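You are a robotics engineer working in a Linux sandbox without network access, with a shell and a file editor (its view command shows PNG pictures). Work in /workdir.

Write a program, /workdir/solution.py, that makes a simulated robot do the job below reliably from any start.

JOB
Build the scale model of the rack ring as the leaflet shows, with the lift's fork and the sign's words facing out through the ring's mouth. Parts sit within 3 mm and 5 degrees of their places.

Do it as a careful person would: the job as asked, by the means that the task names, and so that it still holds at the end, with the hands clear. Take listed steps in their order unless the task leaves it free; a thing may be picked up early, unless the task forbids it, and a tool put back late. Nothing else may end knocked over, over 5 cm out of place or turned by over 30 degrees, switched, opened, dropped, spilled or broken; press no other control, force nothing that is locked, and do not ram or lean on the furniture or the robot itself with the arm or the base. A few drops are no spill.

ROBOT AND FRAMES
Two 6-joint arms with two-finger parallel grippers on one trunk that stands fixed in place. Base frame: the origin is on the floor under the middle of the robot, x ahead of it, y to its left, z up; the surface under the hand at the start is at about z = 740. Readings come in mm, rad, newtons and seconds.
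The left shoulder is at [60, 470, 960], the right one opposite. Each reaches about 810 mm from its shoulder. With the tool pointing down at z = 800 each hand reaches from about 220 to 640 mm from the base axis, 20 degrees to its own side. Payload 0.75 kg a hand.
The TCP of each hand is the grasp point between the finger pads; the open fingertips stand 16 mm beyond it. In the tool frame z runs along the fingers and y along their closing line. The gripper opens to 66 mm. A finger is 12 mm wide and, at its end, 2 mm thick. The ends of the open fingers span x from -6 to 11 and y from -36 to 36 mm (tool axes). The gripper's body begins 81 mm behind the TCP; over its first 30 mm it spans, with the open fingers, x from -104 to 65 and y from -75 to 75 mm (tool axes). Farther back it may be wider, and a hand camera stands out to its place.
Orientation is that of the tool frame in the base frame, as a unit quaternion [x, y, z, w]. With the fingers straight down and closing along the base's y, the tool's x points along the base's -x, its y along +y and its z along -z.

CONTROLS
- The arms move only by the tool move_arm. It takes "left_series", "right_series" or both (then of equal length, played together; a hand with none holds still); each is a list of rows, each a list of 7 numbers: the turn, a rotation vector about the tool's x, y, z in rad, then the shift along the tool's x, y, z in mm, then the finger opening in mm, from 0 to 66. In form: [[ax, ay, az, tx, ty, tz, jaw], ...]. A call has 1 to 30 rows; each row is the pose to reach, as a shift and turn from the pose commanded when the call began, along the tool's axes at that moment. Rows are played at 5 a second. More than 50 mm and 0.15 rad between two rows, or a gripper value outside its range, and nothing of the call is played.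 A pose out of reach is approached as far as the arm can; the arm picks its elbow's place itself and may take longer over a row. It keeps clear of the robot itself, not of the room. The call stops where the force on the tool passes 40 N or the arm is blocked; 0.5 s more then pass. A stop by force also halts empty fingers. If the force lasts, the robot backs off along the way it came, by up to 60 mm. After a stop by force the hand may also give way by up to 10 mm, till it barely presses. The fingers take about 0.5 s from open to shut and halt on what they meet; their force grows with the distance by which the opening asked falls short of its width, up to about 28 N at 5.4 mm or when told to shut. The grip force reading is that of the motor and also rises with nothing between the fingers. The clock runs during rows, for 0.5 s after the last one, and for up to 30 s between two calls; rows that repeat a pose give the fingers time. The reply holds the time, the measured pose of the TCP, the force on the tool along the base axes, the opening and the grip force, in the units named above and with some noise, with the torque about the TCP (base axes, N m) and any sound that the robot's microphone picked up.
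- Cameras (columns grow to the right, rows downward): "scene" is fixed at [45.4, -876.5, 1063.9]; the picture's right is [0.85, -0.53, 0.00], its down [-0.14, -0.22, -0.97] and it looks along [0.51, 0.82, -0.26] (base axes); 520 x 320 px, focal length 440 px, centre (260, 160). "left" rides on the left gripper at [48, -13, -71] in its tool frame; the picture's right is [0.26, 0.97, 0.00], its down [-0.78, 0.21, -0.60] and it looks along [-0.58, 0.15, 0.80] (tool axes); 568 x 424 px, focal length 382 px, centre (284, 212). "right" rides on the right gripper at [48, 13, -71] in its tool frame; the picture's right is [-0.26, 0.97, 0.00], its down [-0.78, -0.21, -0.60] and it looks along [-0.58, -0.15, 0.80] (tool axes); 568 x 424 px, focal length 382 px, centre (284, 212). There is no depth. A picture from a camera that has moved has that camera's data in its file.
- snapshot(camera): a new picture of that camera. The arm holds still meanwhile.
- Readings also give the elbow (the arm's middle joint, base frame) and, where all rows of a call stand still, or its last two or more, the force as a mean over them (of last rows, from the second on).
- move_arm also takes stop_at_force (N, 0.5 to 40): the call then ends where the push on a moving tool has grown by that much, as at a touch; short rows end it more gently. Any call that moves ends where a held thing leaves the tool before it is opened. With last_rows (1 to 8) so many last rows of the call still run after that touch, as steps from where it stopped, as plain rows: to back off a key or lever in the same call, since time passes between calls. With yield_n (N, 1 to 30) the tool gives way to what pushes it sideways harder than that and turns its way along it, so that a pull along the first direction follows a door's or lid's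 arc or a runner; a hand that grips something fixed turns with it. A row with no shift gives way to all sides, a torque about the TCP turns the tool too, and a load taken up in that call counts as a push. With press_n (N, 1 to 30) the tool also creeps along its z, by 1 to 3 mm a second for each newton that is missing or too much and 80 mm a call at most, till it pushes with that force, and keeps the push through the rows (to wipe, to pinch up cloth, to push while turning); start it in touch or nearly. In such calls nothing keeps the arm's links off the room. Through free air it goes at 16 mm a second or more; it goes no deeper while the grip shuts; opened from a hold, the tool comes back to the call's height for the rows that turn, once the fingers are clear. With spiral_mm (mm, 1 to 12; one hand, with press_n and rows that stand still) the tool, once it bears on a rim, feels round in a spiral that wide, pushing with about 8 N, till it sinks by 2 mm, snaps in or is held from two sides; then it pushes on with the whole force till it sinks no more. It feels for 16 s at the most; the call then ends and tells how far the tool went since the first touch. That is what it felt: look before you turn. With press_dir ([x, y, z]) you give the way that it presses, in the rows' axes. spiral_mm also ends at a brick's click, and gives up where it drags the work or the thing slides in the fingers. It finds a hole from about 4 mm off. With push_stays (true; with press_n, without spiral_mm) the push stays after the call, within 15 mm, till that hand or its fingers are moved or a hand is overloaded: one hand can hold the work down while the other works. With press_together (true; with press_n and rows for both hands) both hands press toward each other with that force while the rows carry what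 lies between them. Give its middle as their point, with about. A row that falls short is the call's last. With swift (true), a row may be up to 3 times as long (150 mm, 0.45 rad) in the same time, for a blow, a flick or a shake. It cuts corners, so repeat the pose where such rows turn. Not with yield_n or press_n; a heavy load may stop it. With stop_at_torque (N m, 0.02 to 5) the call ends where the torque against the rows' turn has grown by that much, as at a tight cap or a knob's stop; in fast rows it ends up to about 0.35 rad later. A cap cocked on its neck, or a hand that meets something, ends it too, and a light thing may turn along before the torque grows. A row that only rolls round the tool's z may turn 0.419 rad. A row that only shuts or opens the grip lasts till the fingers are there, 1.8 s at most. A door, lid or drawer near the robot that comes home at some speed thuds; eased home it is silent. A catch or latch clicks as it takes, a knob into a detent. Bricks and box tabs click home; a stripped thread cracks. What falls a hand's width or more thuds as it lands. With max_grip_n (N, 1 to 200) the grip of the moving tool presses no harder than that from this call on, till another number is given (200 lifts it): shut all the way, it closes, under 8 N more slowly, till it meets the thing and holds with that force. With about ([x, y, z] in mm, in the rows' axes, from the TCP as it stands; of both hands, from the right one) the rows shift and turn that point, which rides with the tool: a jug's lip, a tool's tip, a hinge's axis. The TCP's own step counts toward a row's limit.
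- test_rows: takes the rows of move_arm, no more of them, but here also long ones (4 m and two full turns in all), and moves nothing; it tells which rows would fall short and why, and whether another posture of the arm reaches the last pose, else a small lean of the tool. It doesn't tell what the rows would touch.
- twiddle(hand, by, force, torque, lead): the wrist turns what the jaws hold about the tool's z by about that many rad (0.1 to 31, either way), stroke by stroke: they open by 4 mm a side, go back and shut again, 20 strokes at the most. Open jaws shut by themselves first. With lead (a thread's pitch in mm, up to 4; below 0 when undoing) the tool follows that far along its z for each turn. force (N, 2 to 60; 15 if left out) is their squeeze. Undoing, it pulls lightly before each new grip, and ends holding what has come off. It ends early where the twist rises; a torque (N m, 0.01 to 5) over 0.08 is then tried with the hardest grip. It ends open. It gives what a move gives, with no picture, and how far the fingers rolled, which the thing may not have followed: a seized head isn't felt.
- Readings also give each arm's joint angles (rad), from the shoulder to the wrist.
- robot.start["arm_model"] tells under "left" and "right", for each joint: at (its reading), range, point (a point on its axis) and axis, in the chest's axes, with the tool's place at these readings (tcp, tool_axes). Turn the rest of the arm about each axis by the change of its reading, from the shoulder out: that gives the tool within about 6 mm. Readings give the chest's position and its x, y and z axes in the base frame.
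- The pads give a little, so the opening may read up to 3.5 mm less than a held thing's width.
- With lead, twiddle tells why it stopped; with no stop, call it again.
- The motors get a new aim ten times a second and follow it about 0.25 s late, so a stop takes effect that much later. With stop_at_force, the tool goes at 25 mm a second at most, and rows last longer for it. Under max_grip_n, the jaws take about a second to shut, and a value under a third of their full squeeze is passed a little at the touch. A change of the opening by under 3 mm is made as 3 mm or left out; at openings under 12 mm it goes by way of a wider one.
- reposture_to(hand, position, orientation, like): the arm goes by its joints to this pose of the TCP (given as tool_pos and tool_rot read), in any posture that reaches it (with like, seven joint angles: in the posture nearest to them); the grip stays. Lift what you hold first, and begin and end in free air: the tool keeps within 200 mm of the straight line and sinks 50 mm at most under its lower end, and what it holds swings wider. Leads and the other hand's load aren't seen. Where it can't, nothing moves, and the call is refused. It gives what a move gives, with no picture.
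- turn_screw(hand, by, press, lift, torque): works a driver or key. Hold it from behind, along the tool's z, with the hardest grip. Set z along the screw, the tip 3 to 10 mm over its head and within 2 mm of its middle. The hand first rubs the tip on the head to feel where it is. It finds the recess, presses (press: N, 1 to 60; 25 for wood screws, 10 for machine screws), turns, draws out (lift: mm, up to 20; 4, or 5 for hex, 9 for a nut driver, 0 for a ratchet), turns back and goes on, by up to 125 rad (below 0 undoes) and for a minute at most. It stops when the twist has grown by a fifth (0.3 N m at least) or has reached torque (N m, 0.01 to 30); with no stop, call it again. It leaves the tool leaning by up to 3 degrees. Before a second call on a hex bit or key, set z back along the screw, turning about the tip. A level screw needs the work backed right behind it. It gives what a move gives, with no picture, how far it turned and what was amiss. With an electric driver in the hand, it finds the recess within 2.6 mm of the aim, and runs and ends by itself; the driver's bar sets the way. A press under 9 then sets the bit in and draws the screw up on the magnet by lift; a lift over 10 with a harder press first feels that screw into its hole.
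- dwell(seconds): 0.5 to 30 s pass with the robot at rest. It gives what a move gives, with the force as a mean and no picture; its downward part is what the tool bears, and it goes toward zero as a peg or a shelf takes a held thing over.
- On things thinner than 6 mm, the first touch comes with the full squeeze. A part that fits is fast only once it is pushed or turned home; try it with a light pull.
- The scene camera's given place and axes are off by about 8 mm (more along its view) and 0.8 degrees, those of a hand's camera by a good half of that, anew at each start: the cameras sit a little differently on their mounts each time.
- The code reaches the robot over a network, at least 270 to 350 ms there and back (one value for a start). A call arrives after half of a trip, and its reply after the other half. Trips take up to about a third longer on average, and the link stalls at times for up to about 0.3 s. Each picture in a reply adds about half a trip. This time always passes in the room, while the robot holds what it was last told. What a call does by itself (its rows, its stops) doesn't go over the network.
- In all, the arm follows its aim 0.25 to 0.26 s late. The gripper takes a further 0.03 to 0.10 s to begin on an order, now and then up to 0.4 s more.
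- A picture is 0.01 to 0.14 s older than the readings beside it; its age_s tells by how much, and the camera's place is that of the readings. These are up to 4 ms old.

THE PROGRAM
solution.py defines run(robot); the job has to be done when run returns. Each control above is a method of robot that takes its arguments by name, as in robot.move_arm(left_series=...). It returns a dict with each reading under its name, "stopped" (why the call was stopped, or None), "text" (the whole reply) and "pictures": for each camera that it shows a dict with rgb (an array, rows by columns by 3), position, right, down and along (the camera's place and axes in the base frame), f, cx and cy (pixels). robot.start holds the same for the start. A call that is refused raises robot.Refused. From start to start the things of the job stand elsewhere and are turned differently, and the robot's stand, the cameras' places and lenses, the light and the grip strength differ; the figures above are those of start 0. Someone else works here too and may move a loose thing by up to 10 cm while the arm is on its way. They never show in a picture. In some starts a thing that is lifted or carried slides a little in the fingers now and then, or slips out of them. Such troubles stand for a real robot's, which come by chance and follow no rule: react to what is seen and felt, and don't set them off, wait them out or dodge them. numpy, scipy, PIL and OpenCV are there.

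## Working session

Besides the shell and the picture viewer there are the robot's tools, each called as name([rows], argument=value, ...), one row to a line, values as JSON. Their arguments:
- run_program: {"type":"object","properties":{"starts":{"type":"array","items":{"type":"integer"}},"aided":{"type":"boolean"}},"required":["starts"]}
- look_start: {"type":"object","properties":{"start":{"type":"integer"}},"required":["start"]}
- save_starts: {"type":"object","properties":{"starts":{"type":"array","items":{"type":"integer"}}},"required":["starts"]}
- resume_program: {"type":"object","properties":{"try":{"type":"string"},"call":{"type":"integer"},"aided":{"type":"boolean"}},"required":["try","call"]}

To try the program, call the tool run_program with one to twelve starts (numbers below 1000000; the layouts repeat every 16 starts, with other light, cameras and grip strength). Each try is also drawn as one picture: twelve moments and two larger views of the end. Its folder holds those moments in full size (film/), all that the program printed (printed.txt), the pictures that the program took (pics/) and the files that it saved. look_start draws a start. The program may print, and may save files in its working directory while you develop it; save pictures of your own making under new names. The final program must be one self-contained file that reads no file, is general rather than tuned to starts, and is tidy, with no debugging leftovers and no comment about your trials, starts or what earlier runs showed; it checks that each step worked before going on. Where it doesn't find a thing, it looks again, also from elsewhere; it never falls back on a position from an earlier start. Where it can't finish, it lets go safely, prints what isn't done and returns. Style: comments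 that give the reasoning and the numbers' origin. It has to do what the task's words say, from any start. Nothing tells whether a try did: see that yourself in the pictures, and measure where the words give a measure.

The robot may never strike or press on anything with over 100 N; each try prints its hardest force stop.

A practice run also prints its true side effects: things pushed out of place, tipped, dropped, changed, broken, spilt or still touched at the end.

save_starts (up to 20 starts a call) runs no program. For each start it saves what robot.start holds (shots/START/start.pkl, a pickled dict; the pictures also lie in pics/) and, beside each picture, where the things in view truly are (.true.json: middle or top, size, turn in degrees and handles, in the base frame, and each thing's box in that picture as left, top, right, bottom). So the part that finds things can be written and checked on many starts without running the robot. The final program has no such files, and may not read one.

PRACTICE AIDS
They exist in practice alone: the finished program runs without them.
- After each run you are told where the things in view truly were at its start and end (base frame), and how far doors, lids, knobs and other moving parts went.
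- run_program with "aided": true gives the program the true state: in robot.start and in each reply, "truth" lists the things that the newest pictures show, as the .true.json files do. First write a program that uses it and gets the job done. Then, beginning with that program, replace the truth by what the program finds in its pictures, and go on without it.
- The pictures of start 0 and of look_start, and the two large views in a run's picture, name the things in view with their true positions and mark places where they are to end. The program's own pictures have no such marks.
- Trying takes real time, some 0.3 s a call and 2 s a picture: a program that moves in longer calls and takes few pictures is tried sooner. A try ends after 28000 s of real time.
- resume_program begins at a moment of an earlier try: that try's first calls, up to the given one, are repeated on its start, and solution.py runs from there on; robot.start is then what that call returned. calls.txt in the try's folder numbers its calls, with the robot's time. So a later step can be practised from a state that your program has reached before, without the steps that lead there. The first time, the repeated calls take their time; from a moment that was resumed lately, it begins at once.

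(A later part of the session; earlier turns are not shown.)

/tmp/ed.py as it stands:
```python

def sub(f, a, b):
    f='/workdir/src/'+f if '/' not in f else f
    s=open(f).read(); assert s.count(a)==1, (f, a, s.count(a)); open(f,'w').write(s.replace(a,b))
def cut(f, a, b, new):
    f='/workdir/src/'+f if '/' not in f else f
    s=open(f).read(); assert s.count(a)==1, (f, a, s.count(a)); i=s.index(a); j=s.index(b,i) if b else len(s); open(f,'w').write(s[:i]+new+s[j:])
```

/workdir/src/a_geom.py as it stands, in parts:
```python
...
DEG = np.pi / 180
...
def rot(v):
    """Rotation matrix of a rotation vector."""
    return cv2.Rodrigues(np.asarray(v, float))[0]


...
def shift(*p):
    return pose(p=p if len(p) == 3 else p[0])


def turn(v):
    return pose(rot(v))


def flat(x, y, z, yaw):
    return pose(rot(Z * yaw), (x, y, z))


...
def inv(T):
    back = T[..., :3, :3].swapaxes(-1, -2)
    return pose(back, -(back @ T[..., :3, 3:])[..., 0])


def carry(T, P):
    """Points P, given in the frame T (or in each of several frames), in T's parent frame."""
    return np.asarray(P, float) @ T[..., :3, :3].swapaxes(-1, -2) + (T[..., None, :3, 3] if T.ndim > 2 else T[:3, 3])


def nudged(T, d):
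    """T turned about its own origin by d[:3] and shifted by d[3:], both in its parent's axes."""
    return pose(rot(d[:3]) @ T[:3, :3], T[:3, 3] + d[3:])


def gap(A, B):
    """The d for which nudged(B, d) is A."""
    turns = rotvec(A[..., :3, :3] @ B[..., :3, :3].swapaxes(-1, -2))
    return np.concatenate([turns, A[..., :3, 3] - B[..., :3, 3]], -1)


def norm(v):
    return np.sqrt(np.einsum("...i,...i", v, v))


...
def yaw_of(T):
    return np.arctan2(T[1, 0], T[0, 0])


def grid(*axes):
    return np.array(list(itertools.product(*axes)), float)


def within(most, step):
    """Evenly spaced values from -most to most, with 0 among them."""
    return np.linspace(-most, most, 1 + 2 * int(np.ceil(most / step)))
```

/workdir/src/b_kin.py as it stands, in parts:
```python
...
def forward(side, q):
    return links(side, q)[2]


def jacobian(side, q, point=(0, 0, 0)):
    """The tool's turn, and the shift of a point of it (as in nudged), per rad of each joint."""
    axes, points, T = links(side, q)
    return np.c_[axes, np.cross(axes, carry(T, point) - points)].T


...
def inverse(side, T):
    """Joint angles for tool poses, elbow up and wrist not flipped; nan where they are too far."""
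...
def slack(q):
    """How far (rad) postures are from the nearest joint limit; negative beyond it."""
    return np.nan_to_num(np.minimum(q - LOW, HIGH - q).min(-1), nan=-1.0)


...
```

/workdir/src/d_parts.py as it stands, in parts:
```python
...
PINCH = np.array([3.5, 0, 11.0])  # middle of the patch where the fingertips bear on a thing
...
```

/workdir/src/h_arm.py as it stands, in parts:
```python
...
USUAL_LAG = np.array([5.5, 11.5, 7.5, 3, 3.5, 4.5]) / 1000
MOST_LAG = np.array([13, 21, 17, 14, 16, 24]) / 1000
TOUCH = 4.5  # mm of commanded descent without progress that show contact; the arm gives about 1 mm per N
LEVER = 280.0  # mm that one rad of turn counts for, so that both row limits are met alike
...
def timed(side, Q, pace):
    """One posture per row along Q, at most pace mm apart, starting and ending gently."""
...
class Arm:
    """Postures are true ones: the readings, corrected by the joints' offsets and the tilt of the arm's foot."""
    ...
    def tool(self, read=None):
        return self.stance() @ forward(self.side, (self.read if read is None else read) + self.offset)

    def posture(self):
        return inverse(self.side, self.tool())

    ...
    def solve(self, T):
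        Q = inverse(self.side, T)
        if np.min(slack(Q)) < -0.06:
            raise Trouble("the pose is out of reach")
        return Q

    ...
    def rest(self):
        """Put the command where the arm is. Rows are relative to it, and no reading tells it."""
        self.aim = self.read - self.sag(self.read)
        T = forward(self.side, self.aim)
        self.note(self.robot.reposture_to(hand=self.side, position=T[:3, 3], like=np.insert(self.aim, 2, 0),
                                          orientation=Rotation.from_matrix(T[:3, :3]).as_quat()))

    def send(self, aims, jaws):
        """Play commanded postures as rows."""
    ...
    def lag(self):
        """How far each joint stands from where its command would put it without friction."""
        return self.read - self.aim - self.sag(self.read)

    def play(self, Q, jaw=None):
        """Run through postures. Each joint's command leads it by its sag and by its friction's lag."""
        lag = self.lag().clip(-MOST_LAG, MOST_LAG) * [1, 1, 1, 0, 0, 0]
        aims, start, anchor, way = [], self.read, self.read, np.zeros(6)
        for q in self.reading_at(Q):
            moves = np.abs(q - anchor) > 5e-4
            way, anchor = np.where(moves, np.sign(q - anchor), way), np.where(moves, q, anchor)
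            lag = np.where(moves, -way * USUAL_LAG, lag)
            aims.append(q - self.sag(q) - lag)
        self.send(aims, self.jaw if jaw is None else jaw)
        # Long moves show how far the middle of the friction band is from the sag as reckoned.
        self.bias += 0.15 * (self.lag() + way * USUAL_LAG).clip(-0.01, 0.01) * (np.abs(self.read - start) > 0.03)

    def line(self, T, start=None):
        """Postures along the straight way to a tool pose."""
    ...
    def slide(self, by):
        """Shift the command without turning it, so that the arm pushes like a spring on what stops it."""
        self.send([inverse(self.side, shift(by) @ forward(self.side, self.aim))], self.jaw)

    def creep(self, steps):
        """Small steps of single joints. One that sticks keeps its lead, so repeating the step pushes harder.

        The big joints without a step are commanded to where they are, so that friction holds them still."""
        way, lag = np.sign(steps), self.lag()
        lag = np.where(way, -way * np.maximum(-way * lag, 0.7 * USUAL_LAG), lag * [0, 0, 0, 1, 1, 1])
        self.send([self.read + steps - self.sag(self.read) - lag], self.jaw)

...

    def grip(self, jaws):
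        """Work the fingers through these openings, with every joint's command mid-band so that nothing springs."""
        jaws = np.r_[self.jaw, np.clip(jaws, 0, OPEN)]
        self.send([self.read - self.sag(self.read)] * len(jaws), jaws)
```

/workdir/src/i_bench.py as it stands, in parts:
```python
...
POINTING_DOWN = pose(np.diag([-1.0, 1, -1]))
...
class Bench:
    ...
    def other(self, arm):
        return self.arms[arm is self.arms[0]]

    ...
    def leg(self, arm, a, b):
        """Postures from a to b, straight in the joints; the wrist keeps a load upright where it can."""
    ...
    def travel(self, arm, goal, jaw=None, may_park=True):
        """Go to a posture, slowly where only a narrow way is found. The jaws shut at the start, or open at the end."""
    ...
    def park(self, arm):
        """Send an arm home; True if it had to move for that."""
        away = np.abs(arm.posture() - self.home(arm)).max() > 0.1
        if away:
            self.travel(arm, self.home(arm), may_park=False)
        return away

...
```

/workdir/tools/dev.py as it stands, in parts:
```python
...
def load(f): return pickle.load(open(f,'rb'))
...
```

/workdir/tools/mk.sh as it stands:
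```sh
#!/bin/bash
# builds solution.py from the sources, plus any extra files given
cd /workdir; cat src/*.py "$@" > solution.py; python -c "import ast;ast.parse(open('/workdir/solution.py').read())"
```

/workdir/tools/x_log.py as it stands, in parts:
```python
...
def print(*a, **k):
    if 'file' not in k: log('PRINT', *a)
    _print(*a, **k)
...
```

```bash
cd /workdir; export OMP_NUM_THREADS=1 OPENBLAS_NUM_THREADS=1; cat > /tmp/t22.py <<'EOF'
exec(open('/workdir/tools/dev.py').read())
rec=pickle.load(open(sorted(glob.glob('runs/*_start4/rec.pkl'))[-1],'rb'))
np.set_printoptions(precision=1,suppress=True,linewidth=250)
import itertools as it
prev=rec[0]
for tag,g in it.groupby(rec[1:],key=lambda r:r[0]):
    g=list(g)
    if tag!='centre':
        print(tag,'cmd total',(g[-1][3]-prev[3])*1e3,'lag0',prev[2]*1e3)
        Q=np.array([r[1]-prev[1] for r in g])*1e3
        for j in range(6):
            if np.abs(Q[:,j]).max()>0.7: print('  q%d'%(j+1),' '.join('%.1f'%v for v in Q[:,j]))
    prev=g[-1]
EOF
python /tmp/t22.py
```

```text
A q6 cmd total [ 0.  0.  0.  0.  0. 30.] lag0 [-0.2  0.6 -1.3  1.9  3.6 -4.3]
  q2 -0.5 -0.5 -0.5 -0.5 -0.5 -0.6 -0.4 -0.4 -0.4 -0.5 -0.6 -0.5 -1.3 -1.0 -1.1 -1.1 -1.5 -1.7 -1.6 -1.6
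  q3 -0.6 -0.7 -0.7 -0.7 -0.7 -0.2 -0.5 -0.6 -0.6 -0.6 1.4 1.5 2.5 1.3 1.3 1.2 1.7 1.6 1.5 1.5
  q4 -0.0 -0.1 -0.1 0.1 -0.1 -0.1 -2.6 -2.7 -2.7 -2.7 -3.2 -3.1 0.6 0.6 0.6 0.4 -1.3 -1.4 -1.3 -1.4
  q5 -3.4 -3.5 -3.5 -3.5 -3.5 -4.8 -1.4 -1.5 -1.5 -1.4 -10.2 -10.2 -5.5 -4.9 -4.9 -5.0 -1.5 -1.4 -1.5 -1.6
  q6 3.2 3.1 3.1 3.5 5.1 5.1 10.1 10.1 10.1 10.1 15.3 15.3 15.6 15.6 15.6 17.2 28.5 29.3 29.3 29.3
B pitch cmd total [ -0.   26.7 -48.7   0.   52.1   0.1] lag0 [ 0.1 -1.   0.2  0.5  2.  -5. ]
  q2 -0.1 -0.1 -0.2 -0.1 -0.3 -0.2 0.3 0.1 1.0 1.0 0.8 1.0 7.4 8.4 8.3 8.6 8.5 8.6 15.0 15.6
  q3 -0.0 -0.0 -0.1 -0.2 -0.0 -5.4 -6.7 -7.0 -8.6 -8.8 -9.3 -10.0 -26.1 -28.2 -28.4 -29.0 -29.2 -29.3 -40.0 -41.6
  q4 0.0 0.0 0.0 -1.4 -1.4 1.3 1.3 1.5 -0.6 -0.6 -0.4 -0.4 1.9 3.3 3.3 3.3 3.3 3.3 -0.5 -0.5
  q5 0.1 0.1 0.1 2.9 3.2 13.6 14.0 13.8 15.7 15.6 15.2 15.4 34.3 36.0 35.9 36.1 36.0 35.9 47.3 48.2
  q6 0.0 0.0 0.0 5.2 5.2 4.7 4.7 4.7 4.8 4.8 4.8 4.8 4.7 4.6 4.6 4.6 4.6 4.6 4.8 4.8
C radial cmd total [ -0.   28.1 -51.   -0.   23.    0. ] lag0 [ 0.1 -0.2 -0.1  0.4  5.4 -0.3]
  q2 0.4 0.3 0.2 0.3 1.1 1.0 1.5 1.4 3.3 3.2 3.7 3.6 9.5 9.5 9.4 10.0 14.8 14.8 15.3 15.2
  q3 -1.5 -1.8 -2.0 -7.6 -8.9 -9.1 -10.5 -10.7 -19.0 -19.3 -20.9 -21.5 -29.6 -29.7 -29.9 -31.1 -40.4 -40.6 -41.9 -42.1
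  q4 -0.3 -0.3 -1.0 -1.4 -1.4 -1.1 -1.1 -1.4 -1.2 -1.2 -1.4 -1.4 -1.4 -1.4 -1.4 -1.4 -1.4 -1.4 -1.4 -1.4
  q5 1.4 1.3 1.2 3.7 4.0 3.7 4.1 3.8 8.8 8.7 10.8 12.2 14.2 14.1 14.1 14.4 19.7 19.6 19.7 19.6
D q5 detour cmd total [ 0.  0.  0.  0. 30.  0.] lag0 [-0.1 -0.1 -1.3  4.4  0.1 -0.4]
  q2 0.1 -0.0 0.2 0.1 -0.5 -0.5 -0.1 -0.1 -0.4 -0.7 -1.1 -1.0 -1.1 -1.3 -1.2 -1.1 -1.1 -1.0 -1.1 -1.1
  q3 -0.0 -0.1 0.2 0.3 0.8 0.6 0.4 0.3 0.3 0.8 1.2 1.0 1.0 1.3 1.0 0.5 0.0 -0.1 0.5 0.2
  q4 -0.4 -2.5 -0.5 -2.4 -4.4 1.0 -2.7 -4.1 -0.7 -2.7 -0.7 -2.7 -0.9 -2.6 -0.4 -0.8 -4.5 -2.4 1.5 -2.2
  q5 -0.3 -0.2 6.8 7.0 8.9 11.5 10.2 14.0 16.1 11.9 18.9 20.8 22.8 17.2 22.9 21.4 23.0 29.6 24.3 28.0
  q6 2.0 2.0 6.0 6.5 11.0 -0.1 4.0 7.3 7.5 10.9 4.0 9.6 6.0 7.2 4.0 -0.0 9.4 7.3 -0.0 10.9
E q5 cmd total [  0.   0.   0.   0. -30.   0.] lag0 [-0.   0.  -0.3  2.1 -0.1  6.9]
  q2 -0.3 -0.4 -0.5 -0.2 -0.9 -0.6 -0.8 -0.3 -0.3 -0.6 -0.6 -0.7 -0.6 -0.5 -0.5 -0.5 -0.9 -0.9 -1.4 -1.0
  q3 0.9 0.9 0.8 0.2 -0.5 -1.9 -2.1 -0.1 -0.1 0.5 0.6 0.8 0.6 0.8 1.0 0.3 0.6 0.6 1.5 0.7
  q5 -3.6 -3.5 -3.8 -3.5 0.3 0.6 0.6 -16.0 -16.0 -16.1 -16.0 -15.9 -22.7 -22.7 -22.3 -21.3 -29.7 -29.7 -24.5 -24.6
  q6 -1.2 -1.2 -1.2 -1.2 -1.3 -1.2 -1.2 -8.4 -8.4 -8.4 -8.4 -8.4 -8.5 -8.5 -8.5 -8.5 -8.1 -8.1 -8.5 -8.4
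G q1 cmd total [24.  0.  0.  0.  0.  0.] lag0 [ 0.   0.4 -1.2  1.7  1.8 -1.1]
  q1 -0.1 -0.1 -0.1 -0.1 -0.0 1.3 3.8 5.3 6.3 9.0 9.1 10.5 12.3 12.6 14.1 15.8
  q2 -0.7 -0.7 -0.8 -1.1 -1.2 -1.1 -1.8 -1.7 -1.8 -2.1 -2.2 -2.2 -2.2 -1.9 -2.2 -2.9
  q3 0.4 0.4 0.4 0.6 1.0 5.9 7.7 7.6 7.8 7.3 7.2 6.9 6.9 5.6 5.6 6.6
  q4 0.2 0.2 0.2 0.4 0.4 -0.3 -1.7 -1.9 -1.5 -2.8 -2.8 -3.0 -3.0 2.1 0.3 0.3
  q5 -0.3 -0.3 -0.2 -0.4 -3.9 -9.0 -10.8 -10.9 -10.6 -2.1 -2.1 -1.9 -1.9 -1.4 -1.7 -5.1
  q6 -0.0 -0.0 -0.0 -0.0 1.2 1.1 1.2 1.1 0.9 1.1 1.1 1.0 0.9 0.5 0.8 0.8
H tiny cmd total [0.2 0.  0.  0.  0.  0. ] lag0 [-8.1 -2.5  5.4  2.  -3.4 -0.4]
  q1 0.2 0.3 0.9 1.0 1.1 1.6 1.7 1.8 1.6 1.7
  q2 0.0 -0.6 -0.6 -0.6 -0.6 -0.6 -0.7 -0.8 -0.6 -0.6
  q3 -0.0 1.0 1.0 1.0 1.0 1.0 0.9 1.0 1.0 0.9
  q4 0.1 0.1 -1.5 -1.4 -1.4 -1.8 -1.7 -1.7 -1.8 -1.9
  q5 -0.0 -0.5 -0.7 -0.6 -0.7 -0.6 -0.7 -0.6 -0.6 -0.6
I q6 there and back cmd total [0. 0. 0. 0. 0. 0.] lag0 [-6.6 -3.1  6.3  0.2 -4.   0. ]
  q1 0.2 -0.0 0.2 0.1 0.2 0.3 0.7 1.5 1.5 1.4
  q2 0.1 -0.0 -0.3 -0.3 -0.4 -0.5 -0.6 -0.3 -0.2 -0.8
  q3 -0.4 -0.2 -0.2 -0.2 -0.1 -0.3 -0.5 -0.6 -1.9 -1.8
  q4 1.8 2.1 -1.4 1.7 -1.2 1.9 -0.3 -0.2 -1.3 -0.7
  q5 -1.4 -0.2 2.2 0.1 0.3 4.0 1.9 5.6 2.3 7.4
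  q6 1.6 -0.1 5.7 6.0 2.1 2.0 1.7 1.9 5.9 5.5
```

```bash
cd /workdir; cat > tools/x_jit.py <<'EOF'

def run(robot):
    import pickle
    b = Bench(robot); arm = b.arms[1]; rec = []
    for a in b.arms: a.rest()
    b.park(b.arms[0])
    arm.play(timed(arm.side, b.leg(arm, arm.posture(), arm.solve(shift(430, -80, 890) @ POINTING_DOWN)), 30))
    def note(tag):
        rec.append((tag, arm.read.copy(), arm.lag(), arm.aim.copy()))
    def go(tag, *aims):
        arm.send(list(aims), arm.jaw); note(tag)
    def cart(d):
        return inverse(arm.side, nudged(forward(arm.side, arm.aim), np.array(d, float)))
    E = np.eye(6)
    for j, name in ((3, 'x'), (4, 'y'), (5, 'z'), (2, 'rz'), (0, 'rx'), (1, 'ry')):
        big, small = (4, 0.1) if j > 2 else (0.02, 0.0007)
        for k in range(2): go('centre', cart(E[j] * big))
        for k in range(50): go(name, cart(E[j] * small))
    pickle.dump(rec, open('rec.pkl', 'wb'))
EOF
tools/mk.sh tools/x_jit.py
```

```text
(no output)
```

run_program(starts=[4], aided=true)

```text
start 4: the program ran to its end; ended at 332 s after 316 calls; force stops 0; side effects: none; picture: runs/023_start4/film.png
truly, at the start (base frame, mm): model board middle [432.0, -91.0, 750.0], turned -84.0 degrees; red footed rack section middle [574.0, 293.0, 800.0], turned -20.0 degrees; rack section middle [291.0, 316.0, 794.0], turned 28.0 degrees; rack section middle [408.0, 160.0, 794.0], turned -95.0 degrees; rack section middle [561.0, 129.0, 794.0], turned -20.0 degrees; green footed rack section middle [574.0, -486.0, 800.0], turned -31.0 degrees; model pedestal middle [272.0, -334.0, 753.0], turned 11.0 degrees; model lift mast middle [457.0, -330.0, 788.0], turned -90.0 degrees; model lift fork middle [580.0, -370.0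, 749.0], turned 43.0 degrees; model bin middle [302.0, -402.0, 748.0], turned -11.0 degrees; model tie beam middle [453.0, -522.0, 744.0], turned -70.0 degrees; model sign middle [519.0, -330.0, 760.0], turned -90.0 degrees
truly, at the end (base frame, mm): model board middle [432.0, -91.0, 750.0], turned -84.0 degrees; red footed rack section middle [574.0, 293.0, 800.0], turned -20.0 degrees; rack section middle [291.0, 316.0, 794.0], turned 28.0 degrees; rack section middle [408.0, 160.0, 794.0], turned -95.0 degrees; rack section middle [561.0, 129.0, 794.0], turned -20.0 degrees; green footed rack section middle [574.0, -486.0, 800.0], turned -31.0 degrees; model pedestal middle [272.0, -334.0, 753.0], turned 11.0 degrees; model lift mast middle [457.0, -330.0, 788.0], turned -90.0 degrees; model lift fork middle [580.0, -370.0, 749.0], turned 43.0 degrees; model bin middle [302.0, -402.0, 748.0], turned -11.0 degrees; model tie beam middle [453.0, -522.0, 744.0], turned -70.0 degrees; model sign middle [519.0, -330.0, 760.0], turned -90.0 degrees; leaflet middle [745.0, -151.0, 873.0], turned -94.0 degrees
```

```bash
cd /workdir; export OMP_NUM_THREADS=1 OPENBLAS_NUM_THREADS=1; cat > /tmp/t23.py <<'EOF'
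exec(open('/workdir/tools/dev.py').read())
rec=pickle.load(open(sorted(glob.glob('runs/*_start4/rec.pkl'))[-1],'rb'))
np.set_printoptions(precision=1,suppress=True,linewidth=250)
U=np.r_[[1e3]*3,1,1,1]
last=None; k=0
for a,b in zip(rec,rec[1:]):
    if b[0]!=last: print('==',b[0]) if b[0]!='centre' else None; last=b[0]; k=0
    k+=1
    dq=(b[1]-a[1])*1e3
    if b[0]!='centre' and np.abs(dq).max()>1.2:
        T=forward('right',b[3])
        print('%2d'%k,'cmd',np.array2string(T[:3,3],precision=2),'dq',dq,'d',gap(forward('right',b[1]),forward('right',a[1]))*U)
EOF
python /tmp/t23.py
```

```text
== x
 1 cmd [439.48 -73.48 900.77] dq [-0.5  0.7 -1.7  0.   0.2 -0.1] d [ 0.6 -0.5 -0.4  0.4  0.   0.1]
 2 cmd [439.58 -73.48 900.77] dq [-0.5  0.7 -1.3  0.1  0.5 -1.7] d [ 0.2 -0.   1.2  0.3 -0.   0. ]
 6 cmd [439.98 -73.48 900.77] dq [ 0.   0.5 -0.9  0.   1.7  0. ] d [-0.9  0.9  0.  -0.1 -0.1 -0. ]
 8 cmd [440.18 -73.48 900.77] dq [-0.3  0.4 -1.2  0.2  0.5 -0.1] d [ 0.4 -0.1 -0.3  0.2  0.   0.1]
11 cmd [440.48 -73.48 900.77] dq [-0.1  0.4 -1.2 -0.   0.5 -0. ] d [ 0.2 -0.3 -0.1  0.2  0.1  0.1]
15 cmd [440.88 -73.48 900.77] dq [-0.   3.3 -6.8 -0.3  5.7  0. ] d [-1.8  1.3  0.   0.3  0.2  0.2]
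17 cmd [441.08 -73.48 900.77] dq [-0.6  1.  -1.6 -0.2  0.1 -0.5] d [ 0.3 -0.5 -0.1  0.5 -0.  -0.1]
19 cmd [441.28 -73.48 900.77] dq [-0.5  0.1 -0.   0.3 -0.1 -2.1] d [ 0.3  0.2  1.5  0.2 -0.1 -0.1]
27 cmd [442.08 -73.48 900.77] dq [-0.2  0.6 -1.3 -0.1  0.3 -0. ] d [ 0.2 -0.3 -0.1  0.2  0.1  0.1]
30 cmd [442.38 -73.48 900.77] dq [-0.5  0.  -0.1  0.3 -0.1 -2.1] d [ 0.3  0.2  1.5  0.2 -0.1  0. ]
32 cmd [442.58 -73.48 900.77] dq [-0.2  0.8 -1.3  0.1  0.4 -0. ] d [ 0.1 -0.  -0.2  0.2  0.1 -0. ]
35 cmd [442.88 -73.48 900.77] dq [-0.1  0.  -0.1 -0.   2.9 -0. ] d [-2.   1.9 -0.1 -0.3 -0.4  0. ]
36 cmd [442.98 -73.48 900.77] dq [-0.2  0.5 -1.3 -0.1  0.4 -0. ] d [ 0.3 -0.4 -0.1  0.2  0.1  0.1]
39 cmd [443.28 -73.48 900.77] dq [ 0.   3.4 -4.6 -0.   2.   0. ] d [-0.6  0.6  0.   0.3  0.4 -0.5]
42 cmd [443.58 -73.48 900.77] dq [-0.1  1.  -1.8 -0.   0.6 -0. ] d [ 0.1 -0.2 -0.1  0.2  0.1 -0. ]
50 cmd [444.38 -73.48 900.77] dq [-0.1  0.1 -0.1 -0.2  2.  -0.4] d [-1.5  1.2  0.4 -0.2 -0.3 -0. ]
== y
 1 cmd [444.38 -65.38 900.77] dq [ 0.1  1.2 -2.6  0.   1.5  0. ] d [-0.1  0.1  0.1  0.1  0.2  0.1]
 2 cmd [444.38 -65.28 900.77] dq [ 0.3  0.5 -1.4 -0.1  0.5  0.1] d [ 0.2 -0.3  0.2  0.   0.2  0.1]
 5 cmd [444.38 -64.98 900.77] dq [-0.1  3.  -2.8 -0.2  1.3  1.6] d [-1.2  0.9 -1.7  0.2  0.1 -0.8]
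 6 cmd [444.38 -64.88 900.77] dq [ 0.2  0.5 -1.4  0.1  0.4  0. ] d [ 0.4 -0.3  0.1  0.1  0.2  0.1]
 8 cmd [444.38 -64.68 900.77] dq [ 0.2  0.6 -1.3  0.1  0.3  0. ] d [ 0.4 -0.2  0.1  0.1  0.2  0.1]
15 cmd [444.38 -63.98 900.77] dq [ 0.1  0.6 -1.2  0.1  2.5  0. ] d [-1.3  1.3  0.1 -0.2 -0.1  0. ]
18 cmd [444.38 -63.68 900.77] dq [ 0.2  0.5 -1.4  0.1  0.4  0. ] d [ 0.4 -0.3  0.1  0.1  0.2  0.1]
19 cmd [444.38 -63.58 900.77] dq [ 0.1  0.  -0.1 -0.1  0.8  1.6] d [-0.6  0.4 -1.5 -0.1 -0.1  0. ]
21 cmd [444.38 -63.38 900.77] dq [-0.3  3.6 -5.3  0.1  3.7 -0.1] d [-1.3  1.4 -0.2  0.3  0.1 -0.4]
22 cmd [444.38 -63.28 900.77] dq [ 0.1  0.5 -1.4  0.   0.3  0. ] d [ 0.5 -0.4  0.1  0.1  0.2  0.2]
25 cmd [444.38 -62.98 900.77] dq [ 0.2  0.5 -1.4  0.1  0.4  0. ] d [ 0.4 -0.3  0.1  0.1  0.2  0.1]
31 cmd [444.38 -62.38 900.77] dq [ 0.1  0.6 -0.9  0.   1.5  0. ] d [-0.9  0.9  0.1 -0.1 -0.1 -0.1]
32 cmd [444.38 -62.28 900.77] dq [ 0.2  0.8 -1.2  0.1  0.2  0. ] d [ 0.2 -0.1  0.1  0.1  0.2 -0.1]
34 cmd [444.38 -62.08 900.77] dq [ 0.1 -0.1 -0.1  0.  -0.   2. ] d [ 0.2 -0.1 -1.9 -0.   0.1  0.1]
35 cmd [444.38 -61.98 900.77] dq [ 0.1  0.6 -1.2  0.   0.4  0. ] d [ 0.2 -0.2  0.1  0.1  0.2  0.1]
38 cmd [444.38 -61.68 900.77] dq [-0.2  0.6 -1.8 -0.2  0.9 -0.4] d [ 0.1 -0.4  0.3  0.2  0.   0.2]
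45 cmd [444.38 -60.98 900.77] dq [ 0.1  0.6 -1.2  0.   0.4  0. ] d [ 0.2 -0.2  0.1  0.1  0.2  0.1]
48 cmd [444.38 -60.68 900.77] dq [ 0.5  4.9 -9.1  0.2  5.5  0.1] d [-0.8  1.   0.4  0.2  0.7 -0. ]
49 cmd [444.38 -60.58 900.77] dq [-0.   0.5 -1.4 -0.   0.4 -0. ] d [ 0.4 -0.4 -0.   0.1  0.2  0.1]
50 cmd [444.38 -60.48 900.77] dq [ 0.3  0.7 -0.7 -0.  -0.   1.3] d [ 0.1 -0.1 -1.  -0.   0.2 -0.1]
== z
 1 cmd [444.38 -60.48 908.87] dq [ 0.2  0.4 -1.4  0.1  0.4  0. ] d [ 0.5 -0.4  0.1  0.1  0.2  0.2]
 4 cmd [444.38 -60.48 909.17] dq [ 0.1  0.3 -1.4  0.   0.5  0. ] d [ 0.4 -0.3  0.1  0.1  0.2  0.2]
14 cmd [444.38 -60.48 910.17] dq [ 0.   0.  -0.3  0.   1.8 -0. ] d [-1.1  1.1 -0.  -0.2 -0.2  0.1]
15 cmd [444.38 -60.48 910.27] dq [ 0.4 -0.2 -1.7 -0.1  3.4  0.1] d [-1.1  0.9  0.4 -0.4 -0.   0.6]
16 cmd [444.38 -60.48 910.37] dq [ 0.   0.3 -1.4  0.3  0.3 -0. ] d [ 0.7 -0.3 -0.   0.1  0.2  0.2]
28 cmd [444.38 -60.48 911.57] dq [ 0.1 -0.1 -0.1  0.1  2.1  0. ] d [-1.4  1.4  0.1 -0.3 -0.2  0.1]
32 cmd [444.38 -60.48 911.97] dq [-0.1 -0.   0.  -0.2  0.   1.6] d [-0.1 -0.1 -1.7  0.1 -0.1 -0. ]
34 cmd [444.38 -60.48 912.17] dq [-0.   0.4 -1.2 -0.   0.5 -0. ] d [ 0.2 -0.2  0.   0.1  0.1  0.1]
36 cmd [444.38 -60.48 912.37] dq [ 0.  -0.  -0.2  0.   2.   0. ] d [-1.3  1.2  0.  -0.3 -0.3  0.1]
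39 cmd [444.38 -60.48 912.67] dq [-0.1  0.9 -1.7 -0.   0.3 -0. ] d [ 0.3 -0.4 -0.1  0.2  0.1  0. ]
43 cmd [444.38 -60.48 913.07] dq [ 0.   0.1 -0.1  0.   2.   0. ] d [-1.4  1.3  0.  -0.3 -0.3 -0. ]
44 cmd [444.38 -60.48 913.17] dq [ 0.1  0.4 -1.3  0.   0.4  0. ] d [ 0.3 -0.3  0.1  0.1  0.2  0.1]
== rz
 7 cmd [444.38 -60.48 913.77] dq [ -0.2   0.6   7.1  -0.1 -10.4  -4. ] d [ 1.9 -1.9  3.8  0.4  0.2 -2.5]
 8 cmd [444.38 -60.48 913.77] dq [ 0.  -0.4  2.7  0.3 -1.8 -0. ] d [-0.2  0.6 -0.  -0.2 -0.1 -0.6]
11 cmd [444.38 -60.48 913.77] dq [ 0.4 -0.1 -0.  -1.4  0.1  0.1] d [-0.9 -1.1  0.4  0.1 -0.   0.1]
19 cmd [444.38 -60.48 913.77] dq [-0.2 -0.1 -7.3 -1.2 13.8 -5.2] d [-5.4  3.5  5.2 -0.5 -1.   2.3]
20 cmd [444.38 -60.48 913.77] dq [-0.  -0.1 -0.2  0.1 -2.2 -1.6] d [ 1.9 -1.6  1.6  0.3  0.4  0.1]
24 cmd [444.38 -60.48 913.77] dq [ 0.4 -0.2  0.3 -0.2 -1.5 -0.3] d [ 0.9 -1.1  0.7  0.   0.3  0. ]
29 cmd [444.38 -60.48 913.77] dq [-0.   0.1 -0.3 -0.  -1.5 -0. ] d [ 1.2 -1.2 -0.   0.3  0.3  0. ]
30 cmd [444.38 -60.48 913.77] dq [-0.3 -0.   1.8  5.   0.8 -8.9] d [ 1.6  5.4  8.3 -1.   0.2 -0.5]
31 cmd [444.38 -60.48 913.77] dq [-0.1  0.4 -1.3 -0.   0.4 -0. ] d [ 0.3 -0.3 -0.1  0.2  0.1  0.1]
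34 cmd [444.38 -60.48 913.77] dq [  0.   -0.2  10.5  -0.2 -12.3  -4.8] d [ 1.4 -1.6  4.8  0.1  0.1 -3. ]
38 cmd [444.38 -60.48 913.77] dq [ 0.3 -0.   0.1 -1.5  0.1  0.1] d [-1.1 -1.   0.3  0.1 -0.1 -0. ]
43 cmd [444.38 -60.48 913.77] dq [-0.  -0.1 -7.3 -0.4 12.6 -3.2] d [-4.1  3.3  3.3 -0.5 -0.7  2.2]
44 cmd [444.38 -60.48 913.77] dq [ 0.4  0.1 -0.8 -1.4  0.2  0.1] d [-0.6 -1.4  0.4  0.2  0.1  0.2]
49 cmd [444.38 -60.48 913.77] dq [ 0.  -0.1  0.1 -0.4 -8.1 -4.4] d [ 5.6 -5.8  4.4  1.1  1.1  0. ]
50 cmd [444.38 -60.48 913.77] dq [-0.1  0.1  0.1  0.3  1.9 -0.8] d [-1.3  1.6  0.7 -0.3 -0.3 -0.1]
== rx
 1 cmd [444.38 -60.48 913.77] dq [-0.4 -1.4  3.   0.6 -3.9 -1.7] d [ 2.1 -1.2  1.1  0.2  0.1 -0.1]
 4 cmd [444.38 -60.48 913.77] dq [-0.1 -0.9  1.4 -0.  -0.4 -0. ] d [-0.1  0.1 -0.1 -0.1 -0.2  0.1]
 8 cmd [444.38 -60.48 913.77] dq [ -0.4  -7.6  13.9   0.2 -16.7  -1. ] d [ 7.6 -7.2 -0.   0.6  0.3  0.1]
11 cmd [444.38 -60.48 913.77] dq [-0.1 -1.2  1.7 -0.  -0.5 -0. ] d [-0.  -0.  -0.1 -0.1 -0.2  0.2]
12 cmd [444.38 -60.48 913.77] dq [ 0.5 -1.6  2.9  7.3 -2.1 -3.7] d [ 5.6  4.5  3.2 -1.3  1.1  0.1]
14 cmd [444.38 -60.48 913.77] dq [-0.5 -0.1  0.   1.4  0.1 -0.1] d [ 0.9  1.  -0.5 -0.  -0.   0.1]
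15 cmd [444.38 -60.48 913.77] dq [-0.5 -0.8  2.   0.2 -1.6 -1.7] d [ 0.5 -0.2  1.1  0.1 -0.2 -0.1]
25 cmd [444.38 -60.48 913.77] dq [-0.2 -0.1  0.3  7.2 -3.  -3.1] d [ 7.   3.1  1.8 -0.6  1.3  0. ]
26 cmd [444.38 -60.48 913.77] dq [-1.  -0.5  1.1  1.5 -1.7 -1.9] d [ 1.9  0.2  0.6  0.3 -0.1 -0. ]
27 cmd [444.38 -60.48 913.77] dq [-0.2 -0.6  1.3 -0.1 -0.3 -0. ] d [-0.3  0.2 -0.1 -0.1 -0.2 -0.1]
36 cmd [444.38 -60.48 913.77] dq [ 0.2 -0.6  3.2  0.1 -9.3 -0. ] d [ 4.8 -4.5 -0.3  0.7  0.9 -0.6]
37 cmd [444.38 -60.48 913.77] dq [-0.1 -1.1  1.7 -0.  -0.5 -0. ] d [-0.1  0.1 -0.1 -0.1 -0.2  0.1]
39 cmd [444.38 -60.48 913.77] dq [-0.5 -0.2  0.3  0.4 -0.5 -2.1] d [ 0.6 -0.2  1.5  0.2 -0.1  0. ]
42 cmd [444.38 -60.48 913.77] dq [-1.9 -0.5  7.   7.2 -7.8 -3.1] d [ 5.9  4.  -0.2 -0.3  0.2 -1.7]
48 cmd [444.38 -60.48 913.77] dq [-0.2 -0.1  0.   0.1  0.1 -1.6] d [ 0.1 -0.   1.4  0.  -0.1  0.1]
49 cmd [444.38 -60.48 913.77] dq [-0.3 -1.1  1.4 -0.1  0.1 -0.1] d [-0.3  0.2 -0.2 -0.1 -0.3  0.2]
50 cmd [444.38 -60.48 913.77] dq [-0.6 -0.1 -0.   1.4  0.1 -0.2] d [ 1.   0.9 -0.6  0.  -0.   0.1]
== ry
 1 cmd [444.38 -60.48 913.77] dq [-0.4  0.   0.1  2.8  0.1 -2.2] d [ 1.8  1.9  1.4 -0.2  0.2  0. ]
 3 cmd [444.38 -60.48 913.77] dq [-0.1  0.9 -1.5 -0.   0.5 -0. ] d [ 0.1 -0.2 -0.   0.2  0.1 -0. ]
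 6 cmd [444.38 -60.48 913.77] dq [-0.1  0.5 -1.2 -0.1  0.4 -0. ] d [ 0.2 -0.2 -0.   0.2  0.1  0.1]
11 cmd [444.38 -60.48 913.77] dq [ -0.4   7.  -11.6   1.9  15.5   0.5] d [-6.3  9.1  0.4 -0.7 -0.5 -0.4]
12 cmd [444.38 -60.48 913.77] dq [-0.5  0.6 -1.9  0.3  1.6 -0.1] d [ 0.   0.4 -0.3  0.2 -0.1  0.2]
14 cmd [444.38 -60.48 913.77] dq [-0.4  0.4 -0.8  0.1  0.1 -1.7] d [ 0.4 -0.2  1.3  0.2 -0.   0. ]
16 cmd [444.38 -60.48 913.77] dq [ 0.   0.6 -1.3 -0.   0.3  0. ] d [ 0.3 -0.3  0.   0.1  0.1  0.1]
17 cmd [444.38 -60.48 913.77] dq [-0.2  0.4 -0.3  3.6  0.5 -1.3] d [ 2.2  2.8  0.8 -0.4  0.4 -0.1]
19 cmd [444.38 -60.48 913.77] dq [-0.1  0.4 -1.3  0.2  0.3 -0. ] d [ 0.6 -0.3 -0.1  0.2  0.1  0.2]
28 cmd [444.38 -60.48 913.77] dq [ -0.1   9.1 -15.7   0.7  18.    0.2] d [-7.3  8.6  1.3 -0.5 -0.3 -0.3]
31 cmd [444.38 -60.48 913.77] dq [ 0.   0.5 -1.4 -0.   0.4  0. ] d [ 0.4 -0.4  0.   0.1  0.1  0.2]
33 cmd [444.38 -60.48 913.77] dq [-0.1  0.2 -0.2  2.3  0.1 -0.1] d [ 1.6  1.6 -0.2 -0.3  0.3  0. ]
34 cmd [444.38 -60.48 913.77] dq [-0.3  0.7 -1.6  1.7  1.9 -2.1] d [ 0.6  1.8  1.8 -0.2  0.1  0.1]
39 cmd [444.38 -60.48 913.77] dq [ 0.2  0.5 -2.6  3.3  4.9 -2. ] d [ 0.5  4.2  2.3 -0.8  0.2  0.6]
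43 cmd [444.38 -60.48 913.77] dq [-0.4  0.2 -0.3  4.7  1.5 -0.1] d [ 2.3  4.3 -0.5 -0.7  0.3  0.1]
48 cmd [444.38 -60.48 913.77] dq [-0.1  0.   0.5 -0.  -1.4 -0. ] d [ 0.6 -0.7 -0.2  0.2  0.1 -0.1]
```

```bash
cd /workdir; export OMP_NUM_THREADS=1 OPENBLAS_NUM_THREADS=1; cat > /tmp/t24.py <<'EOF'
exec(open('/workdir/tools/dev.py').read())
rec=pickle.load(open('runs/023_start4/rec.pkl','rb'))
np.set_printoptions(precision=1,suppress=True,linewidth=250)
U=np.r_[[1e3]*3,1,1,1]
for k,b in enumerate(rec[:156]):
    if b[0]=='centre' or k%4==0:
        print('%-6s'%b[0],'lag',b[2]*1e3,'d',gap(forward('right',b[1]),forward('right',b[3]))*U)
EOF
python /tmp/t24.py
```

```text
centre lag [ 1.8 -8.   2.5 -1.2  4.4  2.2] d [-23.6  21.3  -0.1  -4.   -2.8 -11.3]
centre lag [ 7.2 -9.6  4.3 -1.5  3.8  6.4] d [-23.5  21.1   1.2  -6.3  -1.  -11.1]
x      lag [ 6.4 -9.1  2.9 -1.4  3.5  4.9] d [-22.6  20.3   1.8  -5.7  -1.  -11. ]
x      lag [ 6.3 -9.4  3.  -1.6  4.1  5.4] d [-22.9  20.4   1.4  -5.7  -1.1 -10.8]
x      lag [ 6.1 -9.8  2.5 -1.5  4.5  6.1] d [-22.6  20.3   0.3  -5.6  -1.1 -10.5]
x      lag [ 6.6 -7.2 -2.9 -1.8  9.   6.7] d [-24.   21.3   0.3  -5.6  -0.8 -10.3]
x      lag [ 5.8 -7.4 -2.4 -1.6  7.7  4.9] d [-23.1  20.7   1.3  -5.2  -0.9 -10.4]
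x      lag [ 6.1 -8.1 -0.9 -1.5  6.4  5.8] d [-22.7  20.4   0.7  -5.4  -0.8 -10.5]
x      lag [ 6.1 -8.3 -0.6 -1.8  6.5  6.2] d [-23.   20.4   0.3  -5.4  -0.9 -10.4]
x      lag [ 5.6 -9.4  1.6 -1.7  4.5  5. ] d [-22.3  19.8   1.1  -5.3  -1.2 -10.5]
x      lag [ 5.6 -9.7  1.6 -1.8  6.8  5.4] d [-23.9  21.2   0.6  -5.6  -1.5 -10.4]
x      lag [ 5.8 -7.1 -2.3 -2.   7.8  5.8] d [-23.8  20.9   0.4  -5.2  -1.  -10.6]
x      lag [ 5.2 -7.2 -2.  -1.5  6.8  5.3] d [-22.8  20.7   0.3  -5.   -1.1 -10.7]
x      lag [ 4.7 -8.4 -0.7 -2.2  5.4  5.7] d [-22.4  19.3  -0.5  -4.6  -1.3 -10.4]
centre lag [ 0.4 -8.8  0.6 -1.7  6.9  1. ] d [-24.   21.3  -0.2  -3.4  -3.3 -10.8]
centre lag [ -4.4 -11.3   4.5  -3.    5.   -2.8] d [-24.7  20.1  -1.1  -1.5  -5.6 -10.6]
y      lag [ -4.1 -10.6   2.4  -2.9   5.9  -3. ] d [-24.4  19.8  -0.6  -1.4  -5.3 -10.4]
y      lag [-4.4 -8.2 -0.3 -3.   6.4 -1.9] d [-24.5  19.9  -2.   -1.1  -5.1 -10.9]
y      lag [-3.7 -8.4 -0.4 -3.1  5.  -2.2] d [-23.4  18.7  -1.1  -1.1  -4.7 -10.9]
y      lag [-3.7 -8.8  0.3 -3.   6.3 -2.6] d [-24.5  19.7  -0.7  -1.4  -4.9 -10.8]
y      lag [-3.7 -9.8  1.3 -2.9  6.  -1.4] d [-24.2  19.6  -1.8  -1.4  -5.  -10.5]
y      lag [-3.7 -7.2 -3.  -3.   8.4 -1.8] d [-24.9  20.1  -1.4  -1.2  -4.8 -10.8]
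y      lag [-3.6 -7.8 -2.3 -2.9  7.3 -2.1] d [-24.1  19.4  -0.9  -1.2  -4.6 -10.6]
y      lag [-3.6 -8.2 -1.6 -2.9  7.6 -2.9] d [-24.6  19.9  -0.1  -1.3  -4.8 -10.7]
y      lag [-3.1 -8.4 -1.5 -3.1  6.7 -1.3] d [-23.9  19.1  -1.4  -1.4  -4.5 -10.6]
y      lag [-3.5 -9.3 -0.6 -3.1  7.  -2.1] d [-24.2  19.2  -0.9  -1.3  -4.8 -10.3]
y      lag [ -3.6 -10.1   1.   -3.1   5.4  -2.5] d [-23.7  18.7  -0.5  -1.3  -4.8 -10.4]
y      lag [-3.7 -9.4  1.9 -3.2  4.1 -3. ] d [-24.   18.8  -0.2  -1.2  -4.9 -11.1]
centre lag [-3.1 -3.   2.7 -3.1  3.7 -2.4] d [-28.8  23.5  -0.3  -1.8  -5.  -14.9]
centre lag [-3.1 -1.7 -1.7 -3.   8.9 -2.4] d [-30.4  25.1  -0.2  -1.8  -4.9 -14.3]
z      lag [-2.7 -1.4 -2.8 -2.9  7.8 -2.3] d [-28.9  23.9   0.   -1.7  -4.5 -14.2]
z      lag [-2.5 -0.9 -4.1 -2.8  7.2 -2.3] d [-27.8  22.9   0.2  -1.5  -4.1 -14.1]
z      lag [-2.  -0.3 -3.8 -3.4  5.3 -2.2] d [-27.5  21.9   0.6  -1.4  -3.8 -14.5]
z      lag [-1.5 -0.4 -4.8 -3.1  9.2 -2.1] d [-29.4  23.9   1.   -2.   -3.9 -14.1]
z      lag [-1.3  0.  -6.7 -2.8  8.9 -2.1] d [-27.8  23.    1.2  -1.8  -3.5 -13.8]
z      lag [-1.2  0.1 -5.9 -2.8  7.1 -2.1] d [-27.1  22.3   1.2  -1.7  -3.3 -14.1]
z      lag [-1.   0.2 -5.  -2.7  5.7 -2. ] d [-26.8  22.1   1.4  -1.8  -3.2 -14.4]
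z      lag [-0.8  0.3 -4.9 -2.9  6.5 -2. ] d [-27.6  22.7   1.6  -2.   -3.2 -14.5]
z      lag [-0.9  0.8 -5.4 -2.8  5.4 -0.4] d [-26.8  22.1  -0.1  -1.8  -3.  -14.6]
z      lag [-0.8  1.5 -6.3 -3.   6.3 -0.4] d [-27.5  22.4  -0.   -1.8  -3.  -14.8]
z      lag [-0.4  1.4 -5.8 -3.1  7.6 -0.3] d [-28.8  23.5   0.3  -2.2  -3.1 -14.9]
z      lag [-0.   1.4 -6.6 -3.3  6.6 -0.2] d [-27.5  22.1   0.6  -2.   -2.7 -14.6]
```

```bash
cd /workdir; cp src/h_arm.py /tmp/h_arm_old.py; cat > /tmp/e3.py <<'EOF'
exec(open('/tmp/ed.py').read())
cut('h_arm.py','    def creep(self, steps):','    def grip(self, jaws):','''    def creep(self, point, by):
        """Move a point of the tool by a few mm.

        A turn of the command reaches the motors in jumps of about 0.01 rad, which jolt the wrist, so the command is
        only shifted. A joint follows once its lag is at the edge of its band; the shift is sought that allows for that."""
        J, per_mm = jacobian(self.side, self.posture(), point)[3:], np.linalg.inv(jacobian(self.side, self.aim))[:, 3:]
        before, lag, best = self.read, self.lag(), np.zeros(3)
        for size in (14, 5, 1.5, 0.4):
            tried = best + size * grid(*[within(1, 0.2)] * 3)
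            lags = lag - tried @ per_mm.T
            held = lags.clip(*self.band)
            doubt = 0.12 * norm((held - lag) * norm(J.T * [1, 1, 0.3]))  # crossing a band is never exact
            best = tried[np.argmin(np.hypot(norm(((held - lags) @ J.T - by) * [1, 1, 0.3]), doubt))]
        self.slide(best)
        way = np.sign(per_mm @ best)
        self.learn_band(way * (way * (self.read - before) > 6e-4))

    def learn_band(self, way):
        """Joints that have just been dragged this way or that are at that edge of their band; the others are inside it."""
        lag, (low, high) = self.lag(), self.band
        self.band = (np.where(way > 0, lag, low.clip(lag - WIDEST_BAND, lag)),
                     np.where(way < 0, lag, high.clip(lag, lag + WIDEST_BAND)))

    def home_in(self, frame, goal, gate, depth):
        """Bring a frame that rides on the tool down through a goal, and so many mm on. False if something stops it.

        gate: how far off it may pass, as three turns (degrees) and two shifts, in level axes with the goal's yaw."""
        axes, gate = np.kron(np.eye(2), rot(-Z * yaw_of(goal))), np.multiply(gate, [DEG, DEG, DEG, 1, 1])
        point, owed, stalled = frame[:3, 3], 0.0, 0
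        for _ in range(60):
            miss = gap(goal, self.tool() @ frame)
            off, height = np.abs(axes @ miss)[:5] / gate, -miss[5]
            if off[:3].max() > 1 and height > 1.5:
                self.glide(shift(Z * max(height, 5)) @ goal @ inv(frame), 4)
                continue
            if norm(off[3:]) < 1 and height < 0.5 - depth:
                return True
            if norm(off[3:]) < 1 or height < -1:
                sink = np.clip(height + depth, 1.0, 2.0 if height < 4 else 3.0)
            else:
                sink = min(height - max(1.8, -depth), 2.0)
            self.creep(point, np.r_[miss[3:5] * (height > -1), -sink])
            sunk = height + gap(goal, self.tool() @ frame)[5]
            owed = owed + sink - sunk if sink >= 1 and sunk < 0.4 * sink else 0.0
            if owed > TOUCH + 1.5:
                return False
            if height - sunk < 0.5 - depth < 0:
                return True
        return False

''')
sub('h_arm.py','''        self.bias += 0.15 * (self.lag() + way * USUAL_LAG).clip(-0.01, 0.01) * (np.abs(self.read - start) > 0.03)
''','''        self.bias += 0.15 * (self.lag() + way * USUAL_LAG).clip(-0.01, 0.01) * (np.abs(self.read - start) > 0.03)
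        self.band = self.lag() + (way - 1) * WIDEST_BAND / 2, self.lag() + (way + 1) * WIDEST_BAND / 2
''')
sub('h_arm.py','''TOUCH = 4.5''','''WIDEST_BAND = 1.4 * USUAL_LAG
TOUCH = 4.5''')
EOF
python /tmp/e3.py
cat > tools/x_jit.py <<'EOF'

def run(robot):
    import pickle
    np.set_printoptions(precision=1, suppress=True, linewidth=220)
    b = Bench(robot); rec = []; log = open('log.txt', 'w')
    for a in b.arms: a.rest()
    rng = np.random.default_rng(int(abs(robot.start['left_tool_pos'][1]) * 10))
    creep, glide = Arm.creep, Arm.glide
    cur = {}
    def off(arm):
        m = gap(arm.tool() @ cur['frame'], cur['goal']); R = rot(-Z * yaw_of(cur['goal']))
        return np.r_[R @ m[:3] / DEG, R @ m[3:]]
    def c2(self, point, by):
        q, a, T = self.read, self.aim, self.tool() @ cur['frame']; band = np.array(self.band) - self.lag()
        creep(self, point, by)
        cur['rows'].append(('c', off(self), by, q, a, self.read, self.aim, band))
        print('   by', by, 'got', gap(self.tool() @ cur['frame'], T)[3:], 'cmd', (self.aim - a) * 1e3, 'dq', (self.read - q) * 1e3, 'off', off(self), file=log)
    def g2(self, T, pace):
        glide(self, T, pace)
        cur['rows'].append(('g', off(self))); print('  glide off', off(self), file=log)
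    Arm.creep, Arm.glide = c2, g2
    for arm in b.arms:
        b.park(b.other(arm))
        for k in range(6):
            while True:
                lean = rng.uniform(0, 45) * DEG; a = rng.uniform(0, 2 * np.pi)
                T = shift(rng.uniform(330, 560), rng.uniform(-130, 130), rng.uniform(925, 940)) @ turn(lean * np.array([np.cos(a), np.sin(a), 0])) @ turn(Z * rng.uniform(-3, 3)) @ POINTING_DOWN
                if slack(inverse(arm.side, np.array([T, shift(25 * Z) @ T]))).min() > 0.1: break
            goal = flat(*(carry(T, PINCH) - 20 * Z), -90 * DEG); frame = inv(T) @ goal
            cur.update(frame=frame, goal=goal, rows=[])
            try:
                b.travel(arm, arm.solve(shift(25 * Z) @ T))
            except Trouble: continue
            arm.glide(shift(7 * Z) @ T, 8)
            r = arm.home_in(frame, goal, (1, 1, 0.3, 0.5, 0.22), 2.5)
            print('HOME', arm.side, r, len(cur['rows']), arm.read, file=log)
            rec.append((arm.side, r, cur['rows'], frame, goal))
    pickle.dump(rec, open('rec.pkl', 'wb'))
EOF
tools/mk.sh tools/x_jit.py
cat > /tmp/t25.py <<'EOF'
exec(open('/workdir/tools/dev.py').read())
np.set_printoptions(precision=2,suppress=True,linewidth=250)
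run=sorted(glob.glob('runs/*/rec.pkl'))[-1].split('/')[1][:3]
E=[];N=[]
for f in sorted(glob.glob(f'runs/{run}_*/rec.pkl')):
    for side,r,rows,frame,goal in pickle.load(open(f,'rb')):
        O=np.array([x[1] for x in rows]); k=np.flatnonzero((O[:-1,5]>0)&(O[1:,5]<=0))
        if len(k):
            k=k[-1]; u=O[k,5]/(O[k,5]-O[k+1,5]); e=O[k]*(1-u)+O[k+1]*u; E.append(e); N.append((sum(x[0]=='c' for x in rows),sum(x[0]=='g' for x in rows)))
        else: e=None
        if '-v' in sys.argv or not r: print(f[5:-8],side,r,'creeps',sum(x[0]=='c' for x in rows),'glides',sum(x[0]=='g' for x in rows),e)
E=np.array(E); N=np.array(N); print(len(E),'rms at rim',np.sqrt((E**2).mean(0)),'max',np.abs(E).max(0),'creeps/glides mean',N.mean(0),'max',N.max(0))
EOF
```

```text
(no output)
```

run_program(starts=[4], aided=true)

```text
start 4: the program ran to its end; ended at 245 s after 195 calls; force stops 0; side effects: none; picture: runs/024_start4/film.png
truly, at the start (base frame, mm): model board middle [432.0, -91.0, 750.0], turned -84.0 degrees; red footed rack section middle [574.0, 293.0, 800.0], turned -20.0 degrees; rack section middle [291.0, 316.0, 794.0], turned 28.0 degrees; rack section middle [408.0, 160.0, 794.0], turned -95.0 degrees; rack section middle [561.0, 129.0, 794.0], turned -20.0 degrees; green footed rack section middle [574.0, -486.0, 800.0], turned -31.0 degrees; model pedestal middle [272.0, -334.0, 753.0], turned 11.0 degrees; model lift mast middle [457.0, -330.0, 788.0], turned -90.0 degrees; model lift fork middle [580.0, -370.0, 749.0], turned 43.0 degrees; model bin middle [302.0, -402.0, 748.0], turned -11.0 degrees; model tie beam middle [453.0, -522.0, 744.0], turned -70.0 degrees; model sign middle [519.0, -330.0, 760.0], turned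 -90.0 degrees
truly, at the end (base frame, mm): model board middle [432.0, -91.0, 750.0], turned -84.0 degrees; red footed rack section middle [574.0, 293.0, 800.0], turned -20.0 degrees; rack section middle [291.0, 316.0, 794.0], turned 28.0 degrees; rack section middle [408.0, 160.0, 794.0], turned -95.0 degrees; rack section middle [561.0, 129.0, 794.0], turned -20.0 degrees; green footed rack section middle [574.0, -486.0, 800.0], turned -31.0 degrees; model pedestal middle [272.0, -334.0, 753.0], turned 11.0 degrees; model lift mast middle [457.0, -330.0, 788.0], turned -90.0 degrees; model lift fork middle [580.0, -370.0, 749.0], turned 43.0 degrees; model bin middle [302.0, -402.0, 748.0], turned -11.0 degrees; model tie beam middle [453.0, -522.0, 744.0], turned -70.0 degrees; model sign middle [519.0, -330.0, 760.0], turned -90.0 degrees; leaflet middle [745.0, -151.0, 873.0], turned -94.0 degrees
```

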